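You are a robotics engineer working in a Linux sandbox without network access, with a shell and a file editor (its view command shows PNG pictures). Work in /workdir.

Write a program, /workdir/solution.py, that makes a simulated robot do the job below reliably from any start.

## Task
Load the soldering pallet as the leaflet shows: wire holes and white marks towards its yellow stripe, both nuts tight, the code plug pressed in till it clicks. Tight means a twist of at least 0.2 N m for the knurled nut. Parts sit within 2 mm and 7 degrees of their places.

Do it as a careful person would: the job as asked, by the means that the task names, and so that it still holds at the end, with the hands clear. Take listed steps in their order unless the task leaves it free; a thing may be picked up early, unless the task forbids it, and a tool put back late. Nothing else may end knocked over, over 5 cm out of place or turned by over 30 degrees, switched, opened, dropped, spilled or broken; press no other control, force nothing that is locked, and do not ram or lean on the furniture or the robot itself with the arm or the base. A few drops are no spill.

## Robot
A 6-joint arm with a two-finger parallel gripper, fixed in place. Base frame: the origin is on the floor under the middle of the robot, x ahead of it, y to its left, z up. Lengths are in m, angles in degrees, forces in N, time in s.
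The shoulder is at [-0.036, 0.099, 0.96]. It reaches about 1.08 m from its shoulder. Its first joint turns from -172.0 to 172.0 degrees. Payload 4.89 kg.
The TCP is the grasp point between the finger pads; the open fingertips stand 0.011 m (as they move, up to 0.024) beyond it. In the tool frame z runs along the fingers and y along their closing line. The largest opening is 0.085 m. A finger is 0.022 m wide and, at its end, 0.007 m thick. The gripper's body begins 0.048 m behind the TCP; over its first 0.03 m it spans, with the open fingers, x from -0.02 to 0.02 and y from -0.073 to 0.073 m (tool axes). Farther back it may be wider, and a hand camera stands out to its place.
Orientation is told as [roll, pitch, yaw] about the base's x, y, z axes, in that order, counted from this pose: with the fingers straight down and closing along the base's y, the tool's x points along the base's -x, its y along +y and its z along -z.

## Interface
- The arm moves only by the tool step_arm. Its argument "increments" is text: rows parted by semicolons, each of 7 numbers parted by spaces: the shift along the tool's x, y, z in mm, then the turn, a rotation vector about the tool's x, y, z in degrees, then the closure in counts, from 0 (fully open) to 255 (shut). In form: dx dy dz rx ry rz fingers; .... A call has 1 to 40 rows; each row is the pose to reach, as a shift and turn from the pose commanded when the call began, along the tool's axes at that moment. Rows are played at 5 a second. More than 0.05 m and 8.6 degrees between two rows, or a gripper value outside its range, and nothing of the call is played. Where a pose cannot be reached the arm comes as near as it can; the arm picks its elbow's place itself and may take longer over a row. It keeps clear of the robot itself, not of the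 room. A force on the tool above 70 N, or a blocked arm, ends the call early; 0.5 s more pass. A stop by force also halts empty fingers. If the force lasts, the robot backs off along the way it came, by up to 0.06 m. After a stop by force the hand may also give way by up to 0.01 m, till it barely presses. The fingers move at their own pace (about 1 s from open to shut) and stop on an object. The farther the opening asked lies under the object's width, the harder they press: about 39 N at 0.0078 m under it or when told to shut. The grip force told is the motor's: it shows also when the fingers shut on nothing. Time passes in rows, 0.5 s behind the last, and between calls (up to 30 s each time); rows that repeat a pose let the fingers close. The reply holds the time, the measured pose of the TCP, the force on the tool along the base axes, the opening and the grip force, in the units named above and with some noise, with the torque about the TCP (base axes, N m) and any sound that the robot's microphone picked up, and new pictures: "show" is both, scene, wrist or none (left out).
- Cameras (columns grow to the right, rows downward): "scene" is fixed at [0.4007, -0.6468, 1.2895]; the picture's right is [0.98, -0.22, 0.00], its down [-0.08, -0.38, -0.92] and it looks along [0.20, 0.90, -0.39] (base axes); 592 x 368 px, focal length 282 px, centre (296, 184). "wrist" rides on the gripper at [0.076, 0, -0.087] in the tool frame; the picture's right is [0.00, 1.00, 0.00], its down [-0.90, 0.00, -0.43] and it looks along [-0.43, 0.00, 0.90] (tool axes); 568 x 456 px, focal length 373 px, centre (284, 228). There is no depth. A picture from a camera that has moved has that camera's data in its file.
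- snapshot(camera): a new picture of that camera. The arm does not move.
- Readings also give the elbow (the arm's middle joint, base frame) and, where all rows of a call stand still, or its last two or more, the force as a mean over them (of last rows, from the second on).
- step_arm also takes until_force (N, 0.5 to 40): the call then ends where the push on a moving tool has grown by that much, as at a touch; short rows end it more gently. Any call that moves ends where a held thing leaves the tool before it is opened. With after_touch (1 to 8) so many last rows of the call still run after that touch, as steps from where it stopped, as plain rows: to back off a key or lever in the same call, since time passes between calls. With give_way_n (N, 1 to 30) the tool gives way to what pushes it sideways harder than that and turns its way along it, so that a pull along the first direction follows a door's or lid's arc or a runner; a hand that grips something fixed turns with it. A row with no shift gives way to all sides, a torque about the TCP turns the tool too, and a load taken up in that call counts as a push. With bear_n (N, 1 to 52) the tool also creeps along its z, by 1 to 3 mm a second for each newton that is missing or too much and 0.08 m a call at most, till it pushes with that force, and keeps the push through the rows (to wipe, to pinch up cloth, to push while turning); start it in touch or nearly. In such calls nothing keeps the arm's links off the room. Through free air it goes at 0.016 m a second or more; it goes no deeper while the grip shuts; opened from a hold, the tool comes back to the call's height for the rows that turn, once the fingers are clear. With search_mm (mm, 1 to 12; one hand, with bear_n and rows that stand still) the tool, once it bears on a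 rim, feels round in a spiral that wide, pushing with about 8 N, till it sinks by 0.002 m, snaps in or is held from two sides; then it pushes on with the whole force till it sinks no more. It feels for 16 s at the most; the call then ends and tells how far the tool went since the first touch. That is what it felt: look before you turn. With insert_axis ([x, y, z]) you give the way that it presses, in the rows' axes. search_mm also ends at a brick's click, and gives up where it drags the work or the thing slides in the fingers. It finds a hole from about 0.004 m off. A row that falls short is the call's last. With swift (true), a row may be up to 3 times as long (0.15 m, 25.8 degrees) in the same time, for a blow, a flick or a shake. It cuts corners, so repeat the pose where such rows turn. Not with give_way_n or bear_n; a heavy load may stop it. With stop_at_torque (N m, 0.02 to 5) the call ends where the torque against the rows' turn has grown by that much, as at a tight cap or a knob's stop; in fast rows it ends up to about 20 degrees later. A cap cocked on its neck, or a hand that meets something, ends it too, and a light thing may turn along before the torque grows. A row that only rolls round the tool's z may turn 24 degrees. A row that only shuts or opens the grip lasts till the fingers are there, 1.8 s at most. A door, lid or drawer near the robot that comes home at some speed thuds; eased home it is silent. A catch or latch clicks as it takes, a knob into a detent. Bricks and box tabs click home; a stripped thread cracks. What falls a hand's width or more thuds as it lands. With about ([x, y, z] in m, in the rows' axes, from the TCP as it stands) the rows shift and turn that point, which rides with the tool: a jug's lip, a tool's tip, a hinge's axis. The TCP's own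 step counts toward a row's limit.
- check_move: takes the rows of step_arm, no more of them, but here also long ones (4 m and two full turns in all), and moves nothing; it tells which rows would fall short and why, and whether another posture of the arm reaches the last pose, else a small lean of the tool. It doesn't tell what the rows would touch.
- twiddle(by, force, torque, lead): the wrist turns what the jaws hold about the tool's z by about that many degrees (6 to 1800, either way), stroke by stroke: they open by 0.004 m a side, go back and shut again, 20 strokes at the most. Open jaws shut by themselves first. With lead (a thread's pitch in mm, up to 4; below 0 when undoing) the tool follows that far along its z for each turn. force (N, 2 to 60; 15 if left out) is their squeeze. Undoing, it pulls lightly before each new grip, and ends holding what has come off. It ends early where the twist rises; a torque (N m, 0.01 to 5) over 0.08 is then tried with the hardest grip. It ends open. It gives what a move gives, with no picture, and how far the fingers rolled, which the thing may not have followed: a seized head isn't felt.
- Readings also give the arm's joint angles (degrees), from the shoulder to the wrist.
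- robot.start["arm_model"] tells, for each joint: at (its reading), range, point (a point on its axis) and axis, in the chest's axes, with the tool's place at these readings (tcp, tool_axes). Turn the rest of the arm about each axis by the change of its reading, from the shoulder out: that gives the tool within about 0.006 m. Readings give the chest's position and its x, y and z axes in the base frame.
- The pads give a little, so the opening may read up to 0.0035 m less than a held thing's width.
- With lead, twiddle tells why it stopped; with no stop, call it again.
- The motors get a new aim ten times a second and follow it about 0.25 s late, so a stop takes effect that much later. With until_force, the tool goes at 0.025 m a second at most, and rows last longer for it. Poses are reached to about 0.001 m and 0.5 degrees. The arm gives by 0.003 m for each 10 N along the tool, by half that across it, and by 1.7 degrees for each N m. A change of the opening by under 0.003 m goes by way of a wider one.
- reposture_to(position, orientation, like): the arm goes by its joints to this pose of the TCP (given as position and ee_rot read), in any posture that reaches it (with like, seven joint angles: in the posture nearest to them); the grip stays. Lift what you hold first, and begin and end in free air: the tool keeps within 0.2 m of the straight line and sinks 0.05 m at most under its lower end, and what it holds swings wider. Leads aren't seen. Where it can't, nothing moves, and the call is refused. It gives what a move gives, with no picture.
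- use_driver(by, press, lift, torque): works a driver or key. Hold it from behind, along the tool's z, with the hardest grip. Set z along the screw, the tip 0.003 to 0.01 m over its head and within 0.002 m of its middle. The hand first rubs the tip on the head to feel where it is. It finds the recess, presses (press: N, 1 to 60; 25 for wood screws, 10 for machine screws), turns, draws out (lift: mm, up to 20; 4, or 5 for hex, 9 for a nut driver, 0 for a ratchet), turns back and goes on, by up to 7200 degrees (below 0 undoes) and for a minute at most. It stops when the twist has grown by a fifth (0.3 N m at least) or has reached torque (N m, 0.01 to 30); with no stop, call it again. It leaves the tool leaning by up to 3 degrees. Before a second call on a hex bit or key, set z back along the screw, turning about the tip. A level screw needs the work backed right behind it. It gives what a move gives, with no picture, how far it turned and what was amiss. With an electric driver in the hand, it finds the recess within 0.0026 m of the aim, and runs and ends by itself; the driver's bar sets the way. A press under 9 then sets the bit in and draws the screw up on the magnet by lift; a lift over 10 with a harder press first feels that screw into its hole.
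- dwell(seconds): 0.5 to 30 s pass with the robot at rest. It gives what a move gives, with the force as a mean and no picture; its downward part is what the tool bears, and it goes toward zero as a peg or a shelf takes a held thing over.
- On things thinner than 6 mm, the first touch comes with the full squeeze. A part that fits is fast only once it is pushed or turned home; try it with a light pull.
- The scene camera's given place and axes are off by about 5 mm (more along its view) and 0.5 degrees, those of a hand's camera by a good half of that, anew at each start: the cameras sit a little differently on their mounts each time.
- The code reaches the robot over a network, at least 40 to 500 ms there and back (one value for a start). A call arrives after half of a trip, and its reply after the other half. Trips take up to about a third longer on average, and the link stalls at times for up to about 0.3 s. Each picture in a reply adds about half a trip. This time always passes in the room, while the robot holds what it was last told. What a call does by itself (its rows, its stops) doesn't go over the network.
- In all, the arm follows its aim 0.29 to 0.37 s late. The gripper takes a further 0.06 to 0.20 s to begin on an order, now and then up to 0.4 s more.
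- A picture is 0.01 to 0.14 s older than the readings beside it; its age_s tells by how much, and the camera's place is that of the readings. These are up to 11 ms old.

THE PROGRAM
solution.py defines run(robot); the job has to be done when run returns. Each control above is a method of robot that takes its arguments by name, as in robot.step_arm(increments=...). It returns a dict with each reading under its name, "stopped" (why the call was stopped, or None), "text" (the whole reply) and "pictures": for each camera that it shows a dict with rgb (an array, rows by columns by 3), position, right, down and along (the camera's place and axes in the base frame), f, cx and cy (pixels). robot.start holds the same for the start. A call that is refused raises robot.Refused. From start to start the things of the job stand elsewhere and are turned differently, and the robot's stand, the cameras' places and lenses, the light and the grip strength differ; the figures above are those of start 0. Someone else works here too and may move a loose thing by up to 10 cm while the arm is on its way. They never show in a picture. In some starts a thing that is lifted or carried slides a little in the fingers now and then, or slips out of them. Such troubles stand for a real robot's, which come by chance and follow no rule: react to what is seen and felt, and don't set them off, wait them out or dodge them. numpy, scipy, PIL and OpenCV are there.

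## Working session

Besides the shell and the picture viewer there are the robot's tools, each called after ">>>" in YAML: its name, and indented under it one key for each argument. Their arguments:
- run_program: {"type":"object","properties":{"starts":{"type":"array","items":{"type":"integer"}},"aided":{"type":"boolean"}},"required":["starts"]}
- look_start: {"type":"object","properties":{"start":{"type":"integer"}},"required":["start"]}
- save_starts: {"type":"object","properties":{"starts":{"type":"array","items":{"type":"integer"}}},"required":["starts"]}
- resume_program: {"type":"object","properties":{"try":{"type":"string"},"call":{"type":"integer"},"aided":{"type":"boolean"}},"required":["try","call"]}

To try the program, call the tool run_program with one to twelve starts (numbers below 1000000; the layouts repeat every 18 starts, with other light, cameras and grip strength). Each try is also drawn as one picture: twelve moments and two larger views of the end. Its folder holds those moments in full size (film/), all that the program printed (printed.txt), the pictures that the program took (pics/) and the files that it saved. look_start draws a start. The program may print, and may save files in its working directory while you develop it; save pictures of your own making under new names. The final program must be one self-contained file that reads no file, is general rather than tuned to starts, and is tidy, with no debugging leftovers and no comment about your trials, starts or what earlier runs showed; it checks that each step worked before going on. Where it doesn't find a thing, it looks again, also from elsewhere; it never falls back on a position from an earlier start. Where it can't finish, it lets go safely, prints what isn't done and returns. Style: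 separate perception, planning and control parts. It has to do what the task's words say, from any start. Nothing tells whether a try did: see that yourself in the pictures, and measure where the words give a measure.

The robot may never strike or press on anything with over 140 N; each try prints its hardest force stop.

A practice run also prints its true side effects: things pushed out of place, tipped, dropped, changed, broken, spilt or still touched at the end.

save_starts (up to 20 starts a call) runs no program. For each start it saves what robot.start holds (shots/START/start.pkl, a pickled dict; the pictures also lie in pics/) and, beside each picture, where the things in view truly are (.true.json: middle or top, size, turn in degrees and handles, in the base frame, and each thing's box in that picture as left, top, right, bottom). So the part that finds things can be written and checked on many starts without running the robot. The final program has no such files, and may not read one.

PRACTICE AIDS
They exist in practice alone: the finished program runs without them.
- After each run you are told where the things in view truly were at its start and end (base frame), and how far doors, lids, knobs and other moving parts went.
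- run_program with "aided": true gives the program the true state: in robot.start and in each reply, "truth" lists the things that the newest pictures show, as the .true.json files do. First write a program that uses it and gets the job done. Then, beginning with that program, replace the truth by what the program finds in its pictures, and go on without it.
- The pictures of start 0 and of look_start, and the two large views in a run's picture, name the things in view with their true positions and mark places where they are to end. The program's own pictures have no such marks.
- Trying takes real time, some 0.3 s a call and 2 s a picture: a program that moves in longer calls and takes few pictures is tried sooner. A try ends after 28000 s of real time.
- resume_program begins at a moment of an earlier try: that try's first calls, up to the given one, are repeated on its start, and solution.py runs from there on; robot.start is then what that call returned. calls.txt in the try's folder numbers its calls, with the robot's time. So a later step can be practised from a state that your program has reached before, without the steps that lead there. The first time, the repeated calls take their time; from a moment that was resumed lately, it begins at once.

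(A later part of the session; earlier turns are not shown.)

```bash
cd /workdir; cut -c1-230 runs/011_start4/printed.txt | sed 's/ tilt [0-9]*\/[0-9]* yaw.*//' | head -150
```

```text
    45   pallet moved (0.9 -4.3 -0.0) [-0.0 0.0 -0.0]
    45 stock v1-8 bar:1.69 board:1.66 board:1.65 board:1.64 nut:1.83 nut:1.69 terminal:1.98 terminal:1.64 terminal:1.53 relay:1.36 relay:1.32 relay:1.32 plug:1.36 missing []
    89 identify screw terminal v[14, 15, 16] lead 0.32 e0.91 a0.91 at (-213.2 271.6 11.2) tilt 0  true:(-0.2 0.5 0.2)
    89  pick D c1.3 w12 tip(0.0 0.0 8.3) tilt 0>0 play 7/4
   110  lifted gap 12.7 grip 15
   113  in hand v18 e0.95 a0.88 moved (-0.4 0.0 0.7) [0.0 2.6 0.1] gap 12.7  true:(0.0 0.6 -0.6)
   117  in hand v19 e0.90 a0.88 moved (0.1 -0.0 -0.1) [-0.0 0.3 -0.1] gap 12.7  true:(0.1 0.8 -0.7)
   120  over off(0.1 0.6 8.5) [-0.3 -0.1 0.4] F[-0.2, 0.2, 0.3] gap 12.7
   122   touch off(-0.8 0.3 4.7) [-0.3 -0.1 0.4] F[-0.5, -0.5, 0.5] gap 12.7 short 7.7 
   131   bear off(-0.4 0.4 -0.6) [-0.7 -1.8 0.3] F[-0.3, -0.6, 7.6] gap 12.7 joints allow a turn about the tool's z of: [230.0, -110.0] | the tool went since the first touch: [0.0001, 0.0008, -0.0049] | stopped in row 4: it sank a
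   132  let go off(-0.6 0.3 0.8) [-0.8 -1.8 0.3] F[-1.4, -0.2, -0.9] gap 12.7
   150  confirm screw terminal v[20, 21, 22] e0.85 a0.89 off (-0.3 0.7 0.4) [1.8 0.7 -0.0]  true:(-0.0 0.0 0.0)
   162 identify screw terminal v[23, 24, 25] lead 0.29 e0.84 a0.84 at (116.0 98.4 11.1) tilt 0  true:(0.0 0.4 0.1)
   162  pick D c1.3 w12 tip(0.0 0.0 8.3) tilt 0>0 play 7/4
Setback: the screw terminal has slipped out of the fingers.
   198 stock v27-30 bar:1.69 board:1.66 board:1.65 board:1.64 nut:1.83 nut:1.69 terminal:1.53 relay:1.36 relay:1.32 relay:1.32 plug:1.36 terminal:1.89 missing []
   213 identify screw terminal v[31, 32, 33] lead 0.39 e0.89 a0.89 at (116.3 97.6 11.3) tilt 0  true:(0.3 -0.3 0.3)
   213  pick D c1.3 w12 tip(0.0 0.0 8.3) tilt 0>0 play 7/4
   237  lifted gap 12.3 grip 18
   240  in hand v35 e0.81 a0.91 moved (-0.6 -0.0 0.4) [0.0 2.4 -0.1] gap 12.3  true:(0.1 -0.1 -0.2)
   244  in hand v36 e0.80 a0.61 moved (0.0 -0.1 -0.0) [-0.1 0.6 -0.1] gap 12.3  true:(0.2 0.1 -0.7)
   247  over off(0.9 0.6 8.2) [0.1 -0.1 0.1] F[-0.9, 0.0, 0.2] gap 12.3
   249   touch off(0.5 0.6 5.2) [0.1 -0.1 0.1] F[0.2, 1.1, 0.2] gap 12.3 short 8.2 
   257   bear off(-1.0 -0.3 -0.5) [0.5 -0.8 0.0] F[-1.0, -0.2, 7.1] gap 12.3 joints allow a turn about the tool's z of: [230.0, -110.0] | the tool went since the first touch: [-0.0009, 0.0015, -0.0007] | stopped in row 4: it sank 
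   276   bear off(-0.0 0.6 0.1) [0.9 -0.4 -0.0] F[-0.1, -0.3, 7.6] gap 12.3 joints allow a turn about the tool's z of: [230.0, -110.0] | the tool went since the first touch: [0.0004, -0.0012, -0.0009]
   276  let go off(0.0 0.5 0.2) [0.9 -0.5 -0.1] F[-0.4, 5.3, 4.7] gap 12.3
   294  confirm screw terminal v[37, 38, 39] e0.81 a0.86 off (0.3 0.2 0.4) [-0.5 0.2 -0.2]  true:(-0.0 -0.1 0.0)
   310 identify screw terminal v[40, 41, 42] lead 0.40 e0.87 a0.92 at (-193.9 132.0 11.2) tilt 0  true:(0.1 -0.1 0.2)
   310  pick D c1.3 w12 tip(0.0 0.0 8.3) tilt 0>0 play 7/4
   334  lifted gap 12.5 grip 16
   338  in hand v44 e0.82 a0.91 moved (1.8 0.1 -0.4) [0.0 1.3 0.1] gap 12.5  true:(-0.3 -1.7 3.0)
   342  in hand v45 e0.90 a0.52 moved (-0.4 0.0 0.4) [0.0 0.5 0.1] gap 12.5  true:(-0.1 -1.2 3.0)
   345  over off(-0.3 0.2 8.4) [0.2 0.2 0.2] F[-0.2, -0.7, 3.0] gap 12.5
   346   touch off(-0.3 0.3 8.3) [0.2 0.2 0.2] F[-0.2, 0.5, 0.9] gap 12.5 short 11.3 
   350   bear off(0.8 -0.4 2.4) [0.5 -0.3 -0.3] F[-0.8, -0.6, 6.6] gap 12.5 joints allow a turn about the tool's z of: [240.0, -100.0] | the tool went since the first touch: [-0.0006, -0.0008, -0.006] | stopped in row 4: it sank a
   358   bear off(1.3 0.5 2.4) [0.2 0.5 0.4] F[-0.4, 0.0, 7.8] gap 12.5 joints allow a turn about the tool's z of: [240.0, -100.0] | the tool went since the first touch: [0.0006, -0.001, 0.0002] | stopped in row 4: it sank and bea
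   366   bear off(1.3 -0.4 2.4) [1.6 0.6 -0.4] F[-1.4, 0.1, 7.4] gap 12.5 joints allow a turn about the tool's z of: [240.0, -100.0] | the tool went since the first touch: [-0.0015, 0.0, 0.0002] | stopped in row 4: it sank and bea
Setback: the screw terminal doesn't go in.
   372  in hand v46 e1.00 a0.93 moved (-3.2 0.0 4.6) [0.0 2.3 0.0] gap 12.5  true:(1.6 1.0 -2.5)
   379   touch off(267.8 11.0 -15.7) [0.1 -0.3 -74.8] F[-0.8, -0.2, 0.0] gap 12.5 short 2.3 
   380  let go off(267.8 11.0 -15.7) [0.1 -0.3 -74.8] F[-0.6, 0.1, 0.8] gap 12.5
   394 stock v47-50 bar:1.69 board:1.66 board:1.65 board:1.64 nut:1.83 nut:1.69 relay:1.36 relay:1.32 relay:1.32 plug:1.36 terminal:0.00 missing []
   410 identify screw terminal v[51, 52, 53] lead 0.28 e0.83 a0.90 at (-11.6 -340.1 11.2) tilt 0  true:(0.4 -0.4 0.2)
   410  pick D c1.3 w12 tip(0.0 0.0 8.3) tilt 0>0 play 7/4
   428  lifted gap 12.4 grip 15
   432  in hand v55 e0.80 a0.92 moved (-0.0 -0.0 0.4) [-0.0 2.4 0.1] gap 12.4  true:(-0.3 0.2 0.1)
   436  in hand v56 e0.95 a0.67 moved (-0.9 -0.1 1.3) [-0.1 0.2 -0.2] gap 12.4  true:(0.3 1.6 -1.6)
   439  over off(-0.1 0.2 8.3) [0.2 0.2 0.0] F[0.8, 1.4, -0.5] gap 12.4
   441   touch off(-0.3 0.3 4.5) [0.2 0.2 0.0] F[-0.2, 0.4, 0.6] gap 12.4 short 7.5 
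   443   bear off(-1.0 0.5 -1.6) [0.1 -0.0 0.0] F[-1.4, 1.8, 5.6] gap 12.4 joints allow a turn about the tool's z of: [240.0, -100.0] | the tool went since the first touch: [0.0002, 0.0008, -0.0058] | stopped in row 4: it sank and
   444  let go off(-1.0 0.5 -0.8) [0.0 0.1 0.0] F[0.9, 0.2, -0.7] gap 12.4
   462   pallet moved (-0.4 0.1 0.0) [-0.0 -0.0 -0.1]
   462  confirm screw terminal v[57, 58, 59] e0.77 a0.82 off (0.1 0.0 0.5) [-0.2 1.1 -0.2]  true:(0.0 -0.0 0.0)
   478 identify relay v[60, 61, 62] lead 0.93 e0.87 a0.52 at (-201.3 80.1 11.5) tilt 0  true:(-0.2 0.0 0.5)
   478  pick D c1.2 w19 tip(0.0 -0.1 8.3) tilt 0>0 play 7/4
   500  lifted gap 19.0 grip 16
   506  in hand v64 e0.89 a0.50 moved (-0.6 -0.1 -0.3) [-0.1 0.5 -0.1] gap 19.0  true:(-0.0 -0.4 0.1)
   506   pallet moved (-0.4 -0.1 0.0) [-0.0 0.0 0.0]
   510  in hand v65 e0.88 a0.39 moved (1.0 0.0 -1.2) [0.1 -0.1 -0.1] gap 19.0  true:(-0.2 0.1 1.0)
   513  over off(-0.5 -0.0 8.3) [-0.1 0.1 -0.3] F[0.8, 0.7, -0.3] gap 19.0
   515   touch off(-0.3 -0.0 1.2) [-0.1 0.1 -0.3] F[-0.8, 0.8, 0.6] gap 19.0 short 4.2 
   515  let go off(-0.3 -0.0 1.2) [-0.1 0.1 -0.3] F[-0.8, 0.8, 0.6] gap 19.0
   530   pallet moved (0.6 -0.1 -0.0) [0.0 -0.0 0.0]
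   530  confirm relay v[66, 67, 68] e0.74 a0.52 off (-0.4 0.3 0.7) [1.0 -0.1 -1.0]  true:(-0.2 -0.3 -0.0)
   542 identify relay v[69, 70, 71] lead 1.09 e0.87 a0.72 at (71.4 174.4 11.7) tilt 0  true:(0.3 0.2 0.7)
   542  pick D c1.2 w19 tip(0.0 -0.1 8.3) tilt 0>0 play 7/4
   570  lifted gap 18.7 grip 16
   572  in hand v73 e0.78 a0.55 moved (0.4 0.1 0.2) [0.2 0.7 0.2] gap 18.7  true:(0.3 0.1 0.4)
   572   pallet moved (-0.3 0.1 0.0) [0.0 -0.0 -0.0]
   576  in hand v74 e0.89 a0.35 moved (0.2 0.0 -0.2) [-0.1 -0.1 0.1] gap 18.7  true:(0.3 -1.2 0.9)
   579  over off(-0.5 0.4 7.5) [0.3 0.1 -0.2] F[0.2, 0.3, -1.0] gap 18.7
   580   touch off(0.1 0.4 5.9) [0.2 0.1 -0.2] F[-0.1, -2.0, -0.7] gap 18.7 short 8.9 
   587   bear off(0.9 -0.3 1.0) [0.4 0.6 0.3] F[0.2, -0.4, 7.3] gap 19.2 joints allow a turn about the tool's z of: [240.0, -110.0] | the tool went since the first touch: [-0.0008, -0.001, -0.0046] | stopped in row 4: it sank and 
   598   bear off(1.4 -0.1 0.5) [0.7 0.1 0.0] F[-0.5, 0.6, 7.4] gap 19.2 joints allow a turn about the tool's z of: [240.0, -110.0] | the tool went since the first touch: [-0.0003, -0.0002, -0.0002] | stopped in row 4: it sank and
   606   bear off(0.6 0.2 0.2) [0.6 -0.6 0.0] F[-0.5, 0.1, 7.7] gap 18.7 joints allow a turn about the tool's z of: [240.0, -110.0] | the tool went since the first touch: [0.0005, 0.001, -0.0002] | stopped in row 4: it sank and be
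Setback: the relay doesn't go in.
   612  in hand v75 e0.88 a0.66 moved (-1.5 0.1 1.0) [0.1 0.2 0.1] gap 18.7  true:(-0.1 1.2 -0.8)
   619   touch off(-220.4 -124.8 -6.5) [0.2 -0.2 0.2] F[1.2, 0.3, 0.7] gap 18.7 short 3.6 
   620  let go off(-220.4 -124.9 -6.5) [0.1 -0.2 0.2] F[0.3, -0.2, 1.0] gap 18.7
   634 stock v76-79 bar:1.69 board:1.66 board:1.65 board:1.64 nut:1.83 nut:1.69 relay:1.32 plug:1.36 relay:0.00 missing []
   648 identify relay v[80, 81, 82] lead 0.94 e0.84 a0.53 at (-198.0 -33.9 11.6) tilt 0  true:(-0.0 0.1 0.6)
   648  pick D c1.2 w19 tip(0.0 -0.1 8.3) tilt 0>0 play 7/4
   672  lifted gap 18.8 grip 16
   677  in hand v84 e0.80 a0.56 moved (0.8 0.1 1.3) [0.1 0.5 0.3] gap 18.8  true:(0.2 -0.6 1.3)
   681  in hand v85 e0.86 a0.33 moved (0.2 0.0 -0.4) [-0.1 -0.5 0.1] gap 18.8  true:(0.0 -1.5 2.2)
   684  over off(0.8 -0.5 7.2) [-0.0 -0.1 -0.1] F[-0.4, -0.1, 0.9] gap 18.8
   686   touch off(0.8 -0.2 2.1) [-0.0 -0.1 -0.1] F[0.3, -0.5, 0.5] gap 18.8 short 5.1 
   692   bear off(1.3 -0.4 2.1) [0.8 1.1 -0.1] F[-0.1, -0.8, 7.5] gap 18.8 joints allow a turn about the tool's z of: [240.0, -110.0] | the tool went since the first touch: [-0.0005, -0.0015, 0.0002] | stopped in row 4: it sank an
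   708   bear off(-0.6 0.5 1.0) [0.5 0.4 0.1] F[-0.2, -0.7, 7.7] gap 19.1 joints allow a turn about the tool's z of: [240.0, -110.0] | the tool went since the first touch: [0.0008, 0.0023, -0.0012] | stopped in row 4: it sank and 
   714   bear off(0.2 -0.2 0.5) [1.3 1.3 0.1] F[-1.3, -0.4, 7.2] gap 19.1 joints allow a turn about the tool's z of: [240.0, -110.0] | the tool went since the first touch: [-0.0011, -0.0013, -0.0001] | stopped in row 4: it sank an
Setback: the relay doesn't go in.
   719  in hand v86 e0.86 a0.56 moved (-1.2 0.1 1.3) [0.1 1.4 0.0] gap 19.1  true:(-0.7 1.2 -0.5)
   726   touch off(20.4 84.9 -14.4) [0.1 -0.3 15.2] F[0.8, 0.6, 1.6] gap 19.1 short 3.6 
   727  let go off(20.4 84.9 -14.4) [0.1 -0.3 15.2] F[0.7, -0.5, 0.8] gap 19.1
   740 stock v87-90 bar:1.69 board:1.66 board:1.65 board:1.64 nut:1.83 nut:1.69 plug:1.36 relay:0.00 relay:0.00 missing []
   756 identify relay v[91, 92, 93] lead 0.78 e0.85 a0.67 at (-109.9 220.1 19.5) tilt 0  true:(0.1 -0.1 0.5)
   756  pick D c1.2 w19 tip(0.0 -0.1 8.3) tilt 0>0 play 7/4
   779  lifted gap 18.8 grip 16
   782  in hand v95 e0.83 a0.56 moved (0.8 0.1 -1.2) [0.0 1.3 0.3] gap 18.8  true:(-0.7 -0.9 1.7)
   782   pallet moved (0.0 -0.3 -0.0) [-0.0 -0.0 -0.0]
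   786  in hand v96 e0.85 a0.44 moved (-0.3 0.0 0.4) [-0.1 -0.1 0.1] gap 18.8  true:(-0.1 -0.3 1.2)
   789  over off(-0.1 0.4 8.2) [0.1 0.0 -0.2] F[-0.3, -0.3, -0.3] gap 18.8
   791   touch off(0.4 0.1 5.7) [0.1 0.0 -0.2] F[0.7, -0.1, -0.2] gap 18.8 short 8.7 
   799   bear off(0.5 0.6 1.0) [-0.0 0.8 -0.3] F[0.2, -0.4, 7.5] gap 18.8 joints allow a turn about the tool's z of: [240.0, -110.0] | the tool went since the first touch: [0.0006, -0.0009, 0.0001] | stopped in row 4: it sank and 
   806   bear off(0.1 0.2 1.0) [1.0 0.8 -0.4] F[-1.6, 0.2, 7.5] gap 18.8 joints allow a turn about the tool's z of: [240.0, -110.0] | the tool went since the first touch: [-0.0013, 0.0006, 0.0001] | stopped in row 4: it sank and b
   813   bear off(0.6 0.2 0.9) [1.5 1.7 -0.3] F[0.2, -0.8, 7.5] gap 18.8 joints allow a turn about the tool's z of: [240.0, -110.0] | the tool went since the first touch: [-0.0004, -0.001, 0.0002] | stopped in row 4: it sank and b
Setback: the relay doesn't go in.
   819  in hand v97 e0.80 a0.53 moved (-0.5 0.0 0.3) [0.1 0.9 -0.1] gap 18.8  true:(0.1 0.4 0.3)
   826   touch off(-219.9 -125.1 -5.3) [-0.1 0.2 30.3] F[0.5, 1.0, 0.5] gap 18.8 short 4.7 
   826  let go off(-219.8 -125.1 -5.3) [-0.1 0.1 30.3] F[-0.4, 0.4, 0.8] gap 18.8
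   841 stock v98-101 bar:1.69 board:1.66 board:1.65 board:1.64 nut:1.83 nut:1.69 plug:1.36 relay:0.00 relay:0.00 missing []
   855 identify relay v[102, 103, 104] lead 0.74 e0.84 a0.39 at (100.3 -21.5 11.7) tilt 0  true:(0.0 0.4 0.7)
   855  pick D c1.2 w19 tip(0.0 -0.1 8.3) tilt 0>0 play 7/4
   880  lifted gap 18.4 grip 17
   882  in hand v106 e0.78 a0.56 moved (0.2 0.1 -0.6) [0.1 0.2 0.1] gap 18.4  true:(-0.1 -0.9 1.1)
   882   pallet moved (-0.2 0.3 0.0) [-0.0 -0.0 0.0]
   886  in hand v107 e0.77 a0.34 moved (0.2 0.0 -0.3) [-0.0 -0.3 -0.0] gap 18.4  true:(0.1 -1.3 2.1)
   889  over off(-0.3 0.1 8.0) [0.1 0.2 -0.2] F[0.1, -0.6, 0.2] gap 18.4
   890   touch off(0.0 0.4 7.1) [0.2 0.2 -0.2] F[0.4, 0.4, -0.6] gap 18.4 short 10.1 
   893   bear off(0.6 0.4 1.7) [0.1 -0.3 -0.2] F[-1.2, -1.7, 6.5] gap 18.4 joints allow a turn about the tool's z of: [230.0, -110.0] | the tool went since the first touch: [-0.0004, 0.0, -0.005] | stopped in row 4: it sank and be
   899   bear off(1.2 -0.2 1.8) [1.1 0.3 -0.2] F[-0.6, -0.5, 7.2] gap 18.4 joints allow a turn about the tool's z of: [230.0, -110.0] | the tool went since the first touch: [-0.001, -0.001, 0.0002] | stopped in row 4: it sank and 
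   917   bear off(0.4 -0.2 0.7) [-0.7 -1.2 -0.1] F[-0.0, -0.4, 7.6] gap 18.4 joints allow a turn about the tool's z of: [230.0, -110.0] | the tool went since the first touch: [0.0011, 0.0017, -0.001]
   918  let go off(0.4 -0.1 0.7) [-0.8 -1.3 -0.1] F[-0.7, -5.3, 4.6] gap 18.4
   937  confirm relay v[108, 109, 110] e0.80 a0.54 off (-0.2 0.5 0.9) [0.9 -0.1 0.2]  true:(-0.4 -0.1 0.0)
   949 identify relay v[111, 112, 113] lead 1.08 e0.87 a0.78 at (-110.1 219.7 19.7) tilt 0  true:(-0.4 -0.4 0.7)
   949  pick D c1.2 w19 tip(0.0 -0.1 8.3) tilt 0>0 play 7/4
   976  lifted gap 18.8 grip 16
   979  in hand v115 e0.85 a0.55 moved (1.4 0.1 -0.5) [0.1 0.8 0.1] gap 18.8  true:(0.1 -1.2 1.8)
   984  in hand v116 e0.88 a0.50 moved (-0.5 0.0 0.6) [0.0 -0.2 -0.0] gap 18.8  true:(0.3 -0.8 1.4)
   986  over off(0.6 -0.1 7.6) [-0.1 0.3 0.2] F[0.2, 0.5, 0.6] gap 18.8
   989   touch off(0.5 -0.2 1.2) [-0.2 0.3 0.2] F[-0.7, -0.8, 1.3] gap 18.8 short 4.2 
   989  let go off(0.5 -0.2 1.2) [-0.2 0.3 0.2] F[-0.7, -0.8, 1.3] gap 18.8
  1006  confirm relay v[117, 118, 119] e0.78 a0.48 off (0.2 0.2 0.8) [0.9 -0.3 0.5]  true:(-0.4 -0.2 0.0)
  1021 identify board v[120, 121, 122] lead 0.18 e0.94 a0.71 at (-109.6 -41.4 13.8) tilt 0  true:(0.2 0.4 -0.2)
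  1021  pick D c0.9 w46 tip(0.0 0.0 -4.3) tilt 0>0 play 7/4
  1043  lifted gap 46.3 grip 16
  1046  in hand v124 e0.91 a0.84 moved (0.3 0.1 0.0) [-0.6 0.2 0.2] gap 46.3  true:(-0.2 -0.3 -0.2)
  1048  in hand v125 e0.95 a0.84 moved (0.0 0.0 -0.0) [-0.2 0.1 -0.1] gap 46.3  true:(-0.2 -0.3 0.2)
  1051  over off(-0.7 -0.7 10.7) [0.1 0.1 -0.1] F[0.2, -0.6, -0.4] gap 46.3
  1054   touch off(-0.2 -0.6 0.3) [0.1 0.1 -0.1] F[1.8, -0.4, 1.4] gap 46.3 short 3.4 
  1054  let go off(-0.2 -0.6 0.3) [0.1 0.1 -0.1] F[1.8, -0.4, 1.4] gap 46.3
  1069  confirm board v[126, 127, 128] e0.94 a0.53 off (0.0 -0.2 0.2) [0.1 0.1 0.0]  true:(-0.3 -0.1 -0.2)
  1081 identify board v[129, 130, 131] lead 0.20 e0.93 a0.75 at (-112.0 38.5 13.8) tilt 0  true:(0.5 0.4 -0.2)
  1081  pick D c0.9 w46 tip(0.0 0.0 -4.3) tilt 0>0 play 7/4
  1106  lifted gap 45.9 grip 16
  1113  in hand v133 e0.90 a0.82 moved (0.3 0.1 0.4) [-0.0 -0.7 -0.6] gap 45.9  true:(-0.1 0.4 0.1)
  1113   pallet moved (0.3 0.4 0.0) [0.0 -0.0 0.1]
  1115  in hand v134 e0.94 a0.81 moved (-0.0 0.0 0.1) [-0.1 0.0 -0.0] gap 45.9  true:(-0.1 0.5 0.3)
  1118  over off(0.1 0.0 11.3) [-0.1 0.0 -0.4] F[-0.2, -0.3, -0.8] gap 45.9
  1121   touch off(-0.4 0.0 -0.1) [-0.1 0.0 -0.4] F[0.5, -1.1, 0.3] gap 45.9 short 3.0 
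```

```bash
cd /workdir; cut -c1-400 runs/011_start4/printed.txt | sed 's/joints allow[^|]*|//' | sed -n '160,200p'; ls -l --time-style=full-iso runs/011_start4 runs/011_start4/pics | awk '{print $7,$9}' | sed -n '1,9p;20~40p'; grep -h 'stopped in row 4: it' runs/011_start4/printed.txt | sed 's/.*stopped in row/stopped in row/' | sort | uniq -c
```

```text
  1177   touch off(-0.3 -0.3 0.4) [0.2 0.3 0.2] F[0.8, 0.0, -0.3] gap 45.7 short 3.4 
  1177  let go off(-0.3 -0.3 0.4) [0.2 0.3 0.2] F[0.8, 0.0, -0.3] gap 45.7
  1192  confirm board v[144, 145, 146] e0.92 a0.55 off (-0.0 -0.2 0.2) [0.1 0.1 0.1]  true:(-0.1 -0.0 -0.2) tilt 0/0 yaw -90.0/-90.1
  1204 identify clamp bar v[147, 148, 149] lead 0.37 e0.87 a0.68 at (-44.1 -196.9 20.9) tilt 1  true:(-0.1 0.1 -0.1) tilt 0/1 yaw 0.0/-180.0
  1204  pick D c1.6 w18 tip(0.0 0.0 6.2) tilt 1>0 play 7/4
  1227  lifted gap 18.0 grip 17
  1231  in hand v151 e0.98 a0.26 moved (-0.0 0.1 -0.9) [0.1 0.1 -0.0] gap 18.0  true:(-0.5 0.0 1.3) tilt 1/0 yaw 90.0/-89.6
  1231   pallet moved (-0.1 -0.5 0.0) [0.0 -0.0 0.0]
  1234  in hand v152 e1.00 a0.65 moved (-0.0 -0.0 -0.0) [-0.0 0.1 -0.0] gap 18.0  true:(-0.6 -0.2 0.9) tilt 1/0 yaw 90.0/-89.8
  1237  over off(0.1 0.0 18.7) [-0.1 0.1 -0.2] F[0.5, -0.3, -0.3] gap 18.0
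  1241   touch off(-0.3 0.1 0.9) [-0.1 0.4 -0.1] F[-0.1, 0.1, -0.5] gap 18.0 short 3.9 
  1241  let go off(-0.3 0.1 0.9) [-0.1 0.4 -0.1] F[-0.1, 0.1, -0.5] gap 18.0
  1260  confirm clamp bar v[153, 154, 155] e0.81 a0.68 off (-0.4 -0.1 0.5) [1.2 -0.1 -0.1]  true:(-0.4 0.2 -0.4) tilt 0/0 yaw 90.0/-90.1
  1274 identify knurled nut v[156, 157, 158] lead 0.37 e0.77 a0.91 at (-102.6 -155.2 6.2) tilt 0  true:(0.0 -0.1 0.2) tilt 0/0 yaw -34.0/38.7
  1274  pick D c0.0 w26 tip(-0.0 0.0 3.0) tilt 0>0 play 7/4
  1294  lifted gap 26.0 grip 16
  1298  in hand v160 e0.87 a0.91 moved (0.1 0.1 0.2) [0.2 2.4 -0.1] gap 26.0  true:(-0.5 0.1 -0.9) tilt 0/2 yaw -28.0/89.7
  1298   pallet moved (0.4 -0.0 0.0) [0.0 -0.0 -0.0]
  1300  in hand v161 e0.83 a0.92 moved (0.0 0.0 -0.0) [0.1 0.5 -0.1] gap 26.0  true:(-0.4 0.3 -0.3) tilt 3/1 yaw -28.0/90.1
  1303  over off(0.8 -0.4 9.3) [-0.0 -0.1 0.1] F[-0.4, 0.0, -1.1] gap 26.0
  1305   touch off(0.4 -0.2 5.6) [-0.1 -0.1 0.1] F[0.2, 0.8, -0.6] gap 26.0 short 8.6 
  1372   twiddle off(-1.2 0.2 0.8) [8.3 0.8 149.7] F[-0.1, -0.0, -0.0] gap 39.1 None fingers rolled: 1110.0 | strokes: 7
  1438   twiddle off(-0.5 0.1 -2.1) [7.7 0.2 149.9] F[0.0, 0.2, 0.0] gap 38.4 None fingers rolled: 900.0 | strokes: 6
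  1504   twiddle off(0.8 0.7 -2.4) [7.5 -0.6 150.6] F[-0.3, 0.0, -0.5] gap 38.4 None fingers rolled: 900.0 | strokes: 6
  1592   twiddle off(-1.2 0.4 -2.2) [-4.9 -0.2 -105.8] F[-0.2, -0.2, -0.4] gap 39.0 None fingers rolled: 796.0 | strokes: 8
  1645   twiddle off(-1.0 -0.7 -2.8) [-3.4 -0.3 -87.4] F[0.0, 0.1, -0.0] gap 39.0 the twist at the wrist rose to the torque asked for fingers rolled: 316.0 | strokes: 7 | stopped: the twist at the wrist rose to the torque asked for
  1645  let go off(-1.0 -0.7 -2.8) [-3.4 -0.3 -87.4] F[0.0, 0.1, -0.0] gap 39.0
  1663   pallet moved (-0.4 -0.2 -0.0) [-0.0 -0.0 0.0]
  1663  confirm knurled nut v[162, 163, 164] e0.78 a0.69 off (-0.1 0.5 -1.7) [1.9 -1.0 4.6]  true:(-0.4 0.1 0.9) tilt 0/0 yaw -147.0/-90.1
Setback: the knurled nut doesn't sit right.
  1677 stock v165-168 nut:1.69 plug:1.36 nut:0.00 missing []
  1691 identify knurled nut v[169, 170, 171] lead 0.44 e0.91 a0.89 at (120.6 -252.1 6.2) tilt 0  true:(0.0 0.0 0.2) tilt 0/0 yaw 115.0/24.9
  1691  pick D c2.5 w26 tip(-8.0 0.0 8.0) tilt 0>0 play 7/4
  1712  lifted gap 26.0 grip 16
  1717  in hand v173 e0.83 a0.90 moved (-0.2 0.1 1.1) [0.1 3.4 -0.0] gap 26.0  true:(0.0 0.0 -0.2) tilt 1/3 yaw 63.0/90.2
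  1720  in hand v174 e0.77 a0.92 moved (-0.6 0.0 0.7) [-0.0 -0.3 -0.0] gap 26.0  true:(0.5 1.1 -1.1) tilt 3/0 yaw 63.0/90.2
  1723  over off(-0.6 -0.3 10.7) [0.3 0.1 0.4] F[-1.7, 1.4, 6.8] gap 26.0
  1724   touch off(0.4 0.3 8.1) [0.2 0.1 0.4] F[0.1, 0.1, 0.0] gap 26.0 short 11.1 
  1746   twiddle off(2.5 5.3 5.2) [-1.5 0.0 -29.5] F[0.2, 0.0, 0.1] gap 0.0 the grip shut on nothing fingers rolled: 210.0 | strokes: 2 | stopped: the grip shut on nothing
  1746  let go off(2.5 5.3 5.2) [-1.5 0.0 -29.5] F[0.2, 0.0, 0.1] gap 0.0
  1763  confirm knurled nut v[175, 176, 177] e0.76 a0.89 off (0.1 0.7 -1.4) [3.6 -1.1 -14.5]  true:(-0.3 0.2 0.9) tilt 0/0 yaw -147.0/-90.1
 
 
00:00:00.000000000 calls.txt
21:59:11.547406868 film
00:00:00.000000000 film.png
21:58:08.642399603 pics
21:58:12.071404359 printed.txt
20:53:42.619723180 solution.py
21:58:12.063404359 views.pkl
00:00:00.000000000 005_wrist.png
00:00:00.000000000 077_wrist.png
00:00:00.000000000 160_wrist.png
00:00:00.000000000 250_wrist.png
00:00:00.000000000 338_wrist.png
00:00:00.000000000 435_wrist.png
00:00:00.000000000 516_wrist.png
00:00:00.000000000 591_wrist.png
00:00:00.000000000 672_wrist.png
00:00:00.000000000 747_wrist.png
00:00:00.000000000 807_wrist.png
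00:00:00.000000000 868_wrist.png
     17 stopped in row 4: it sank and bears again, or is held from two sides; the commanded pose is now the measured one
```

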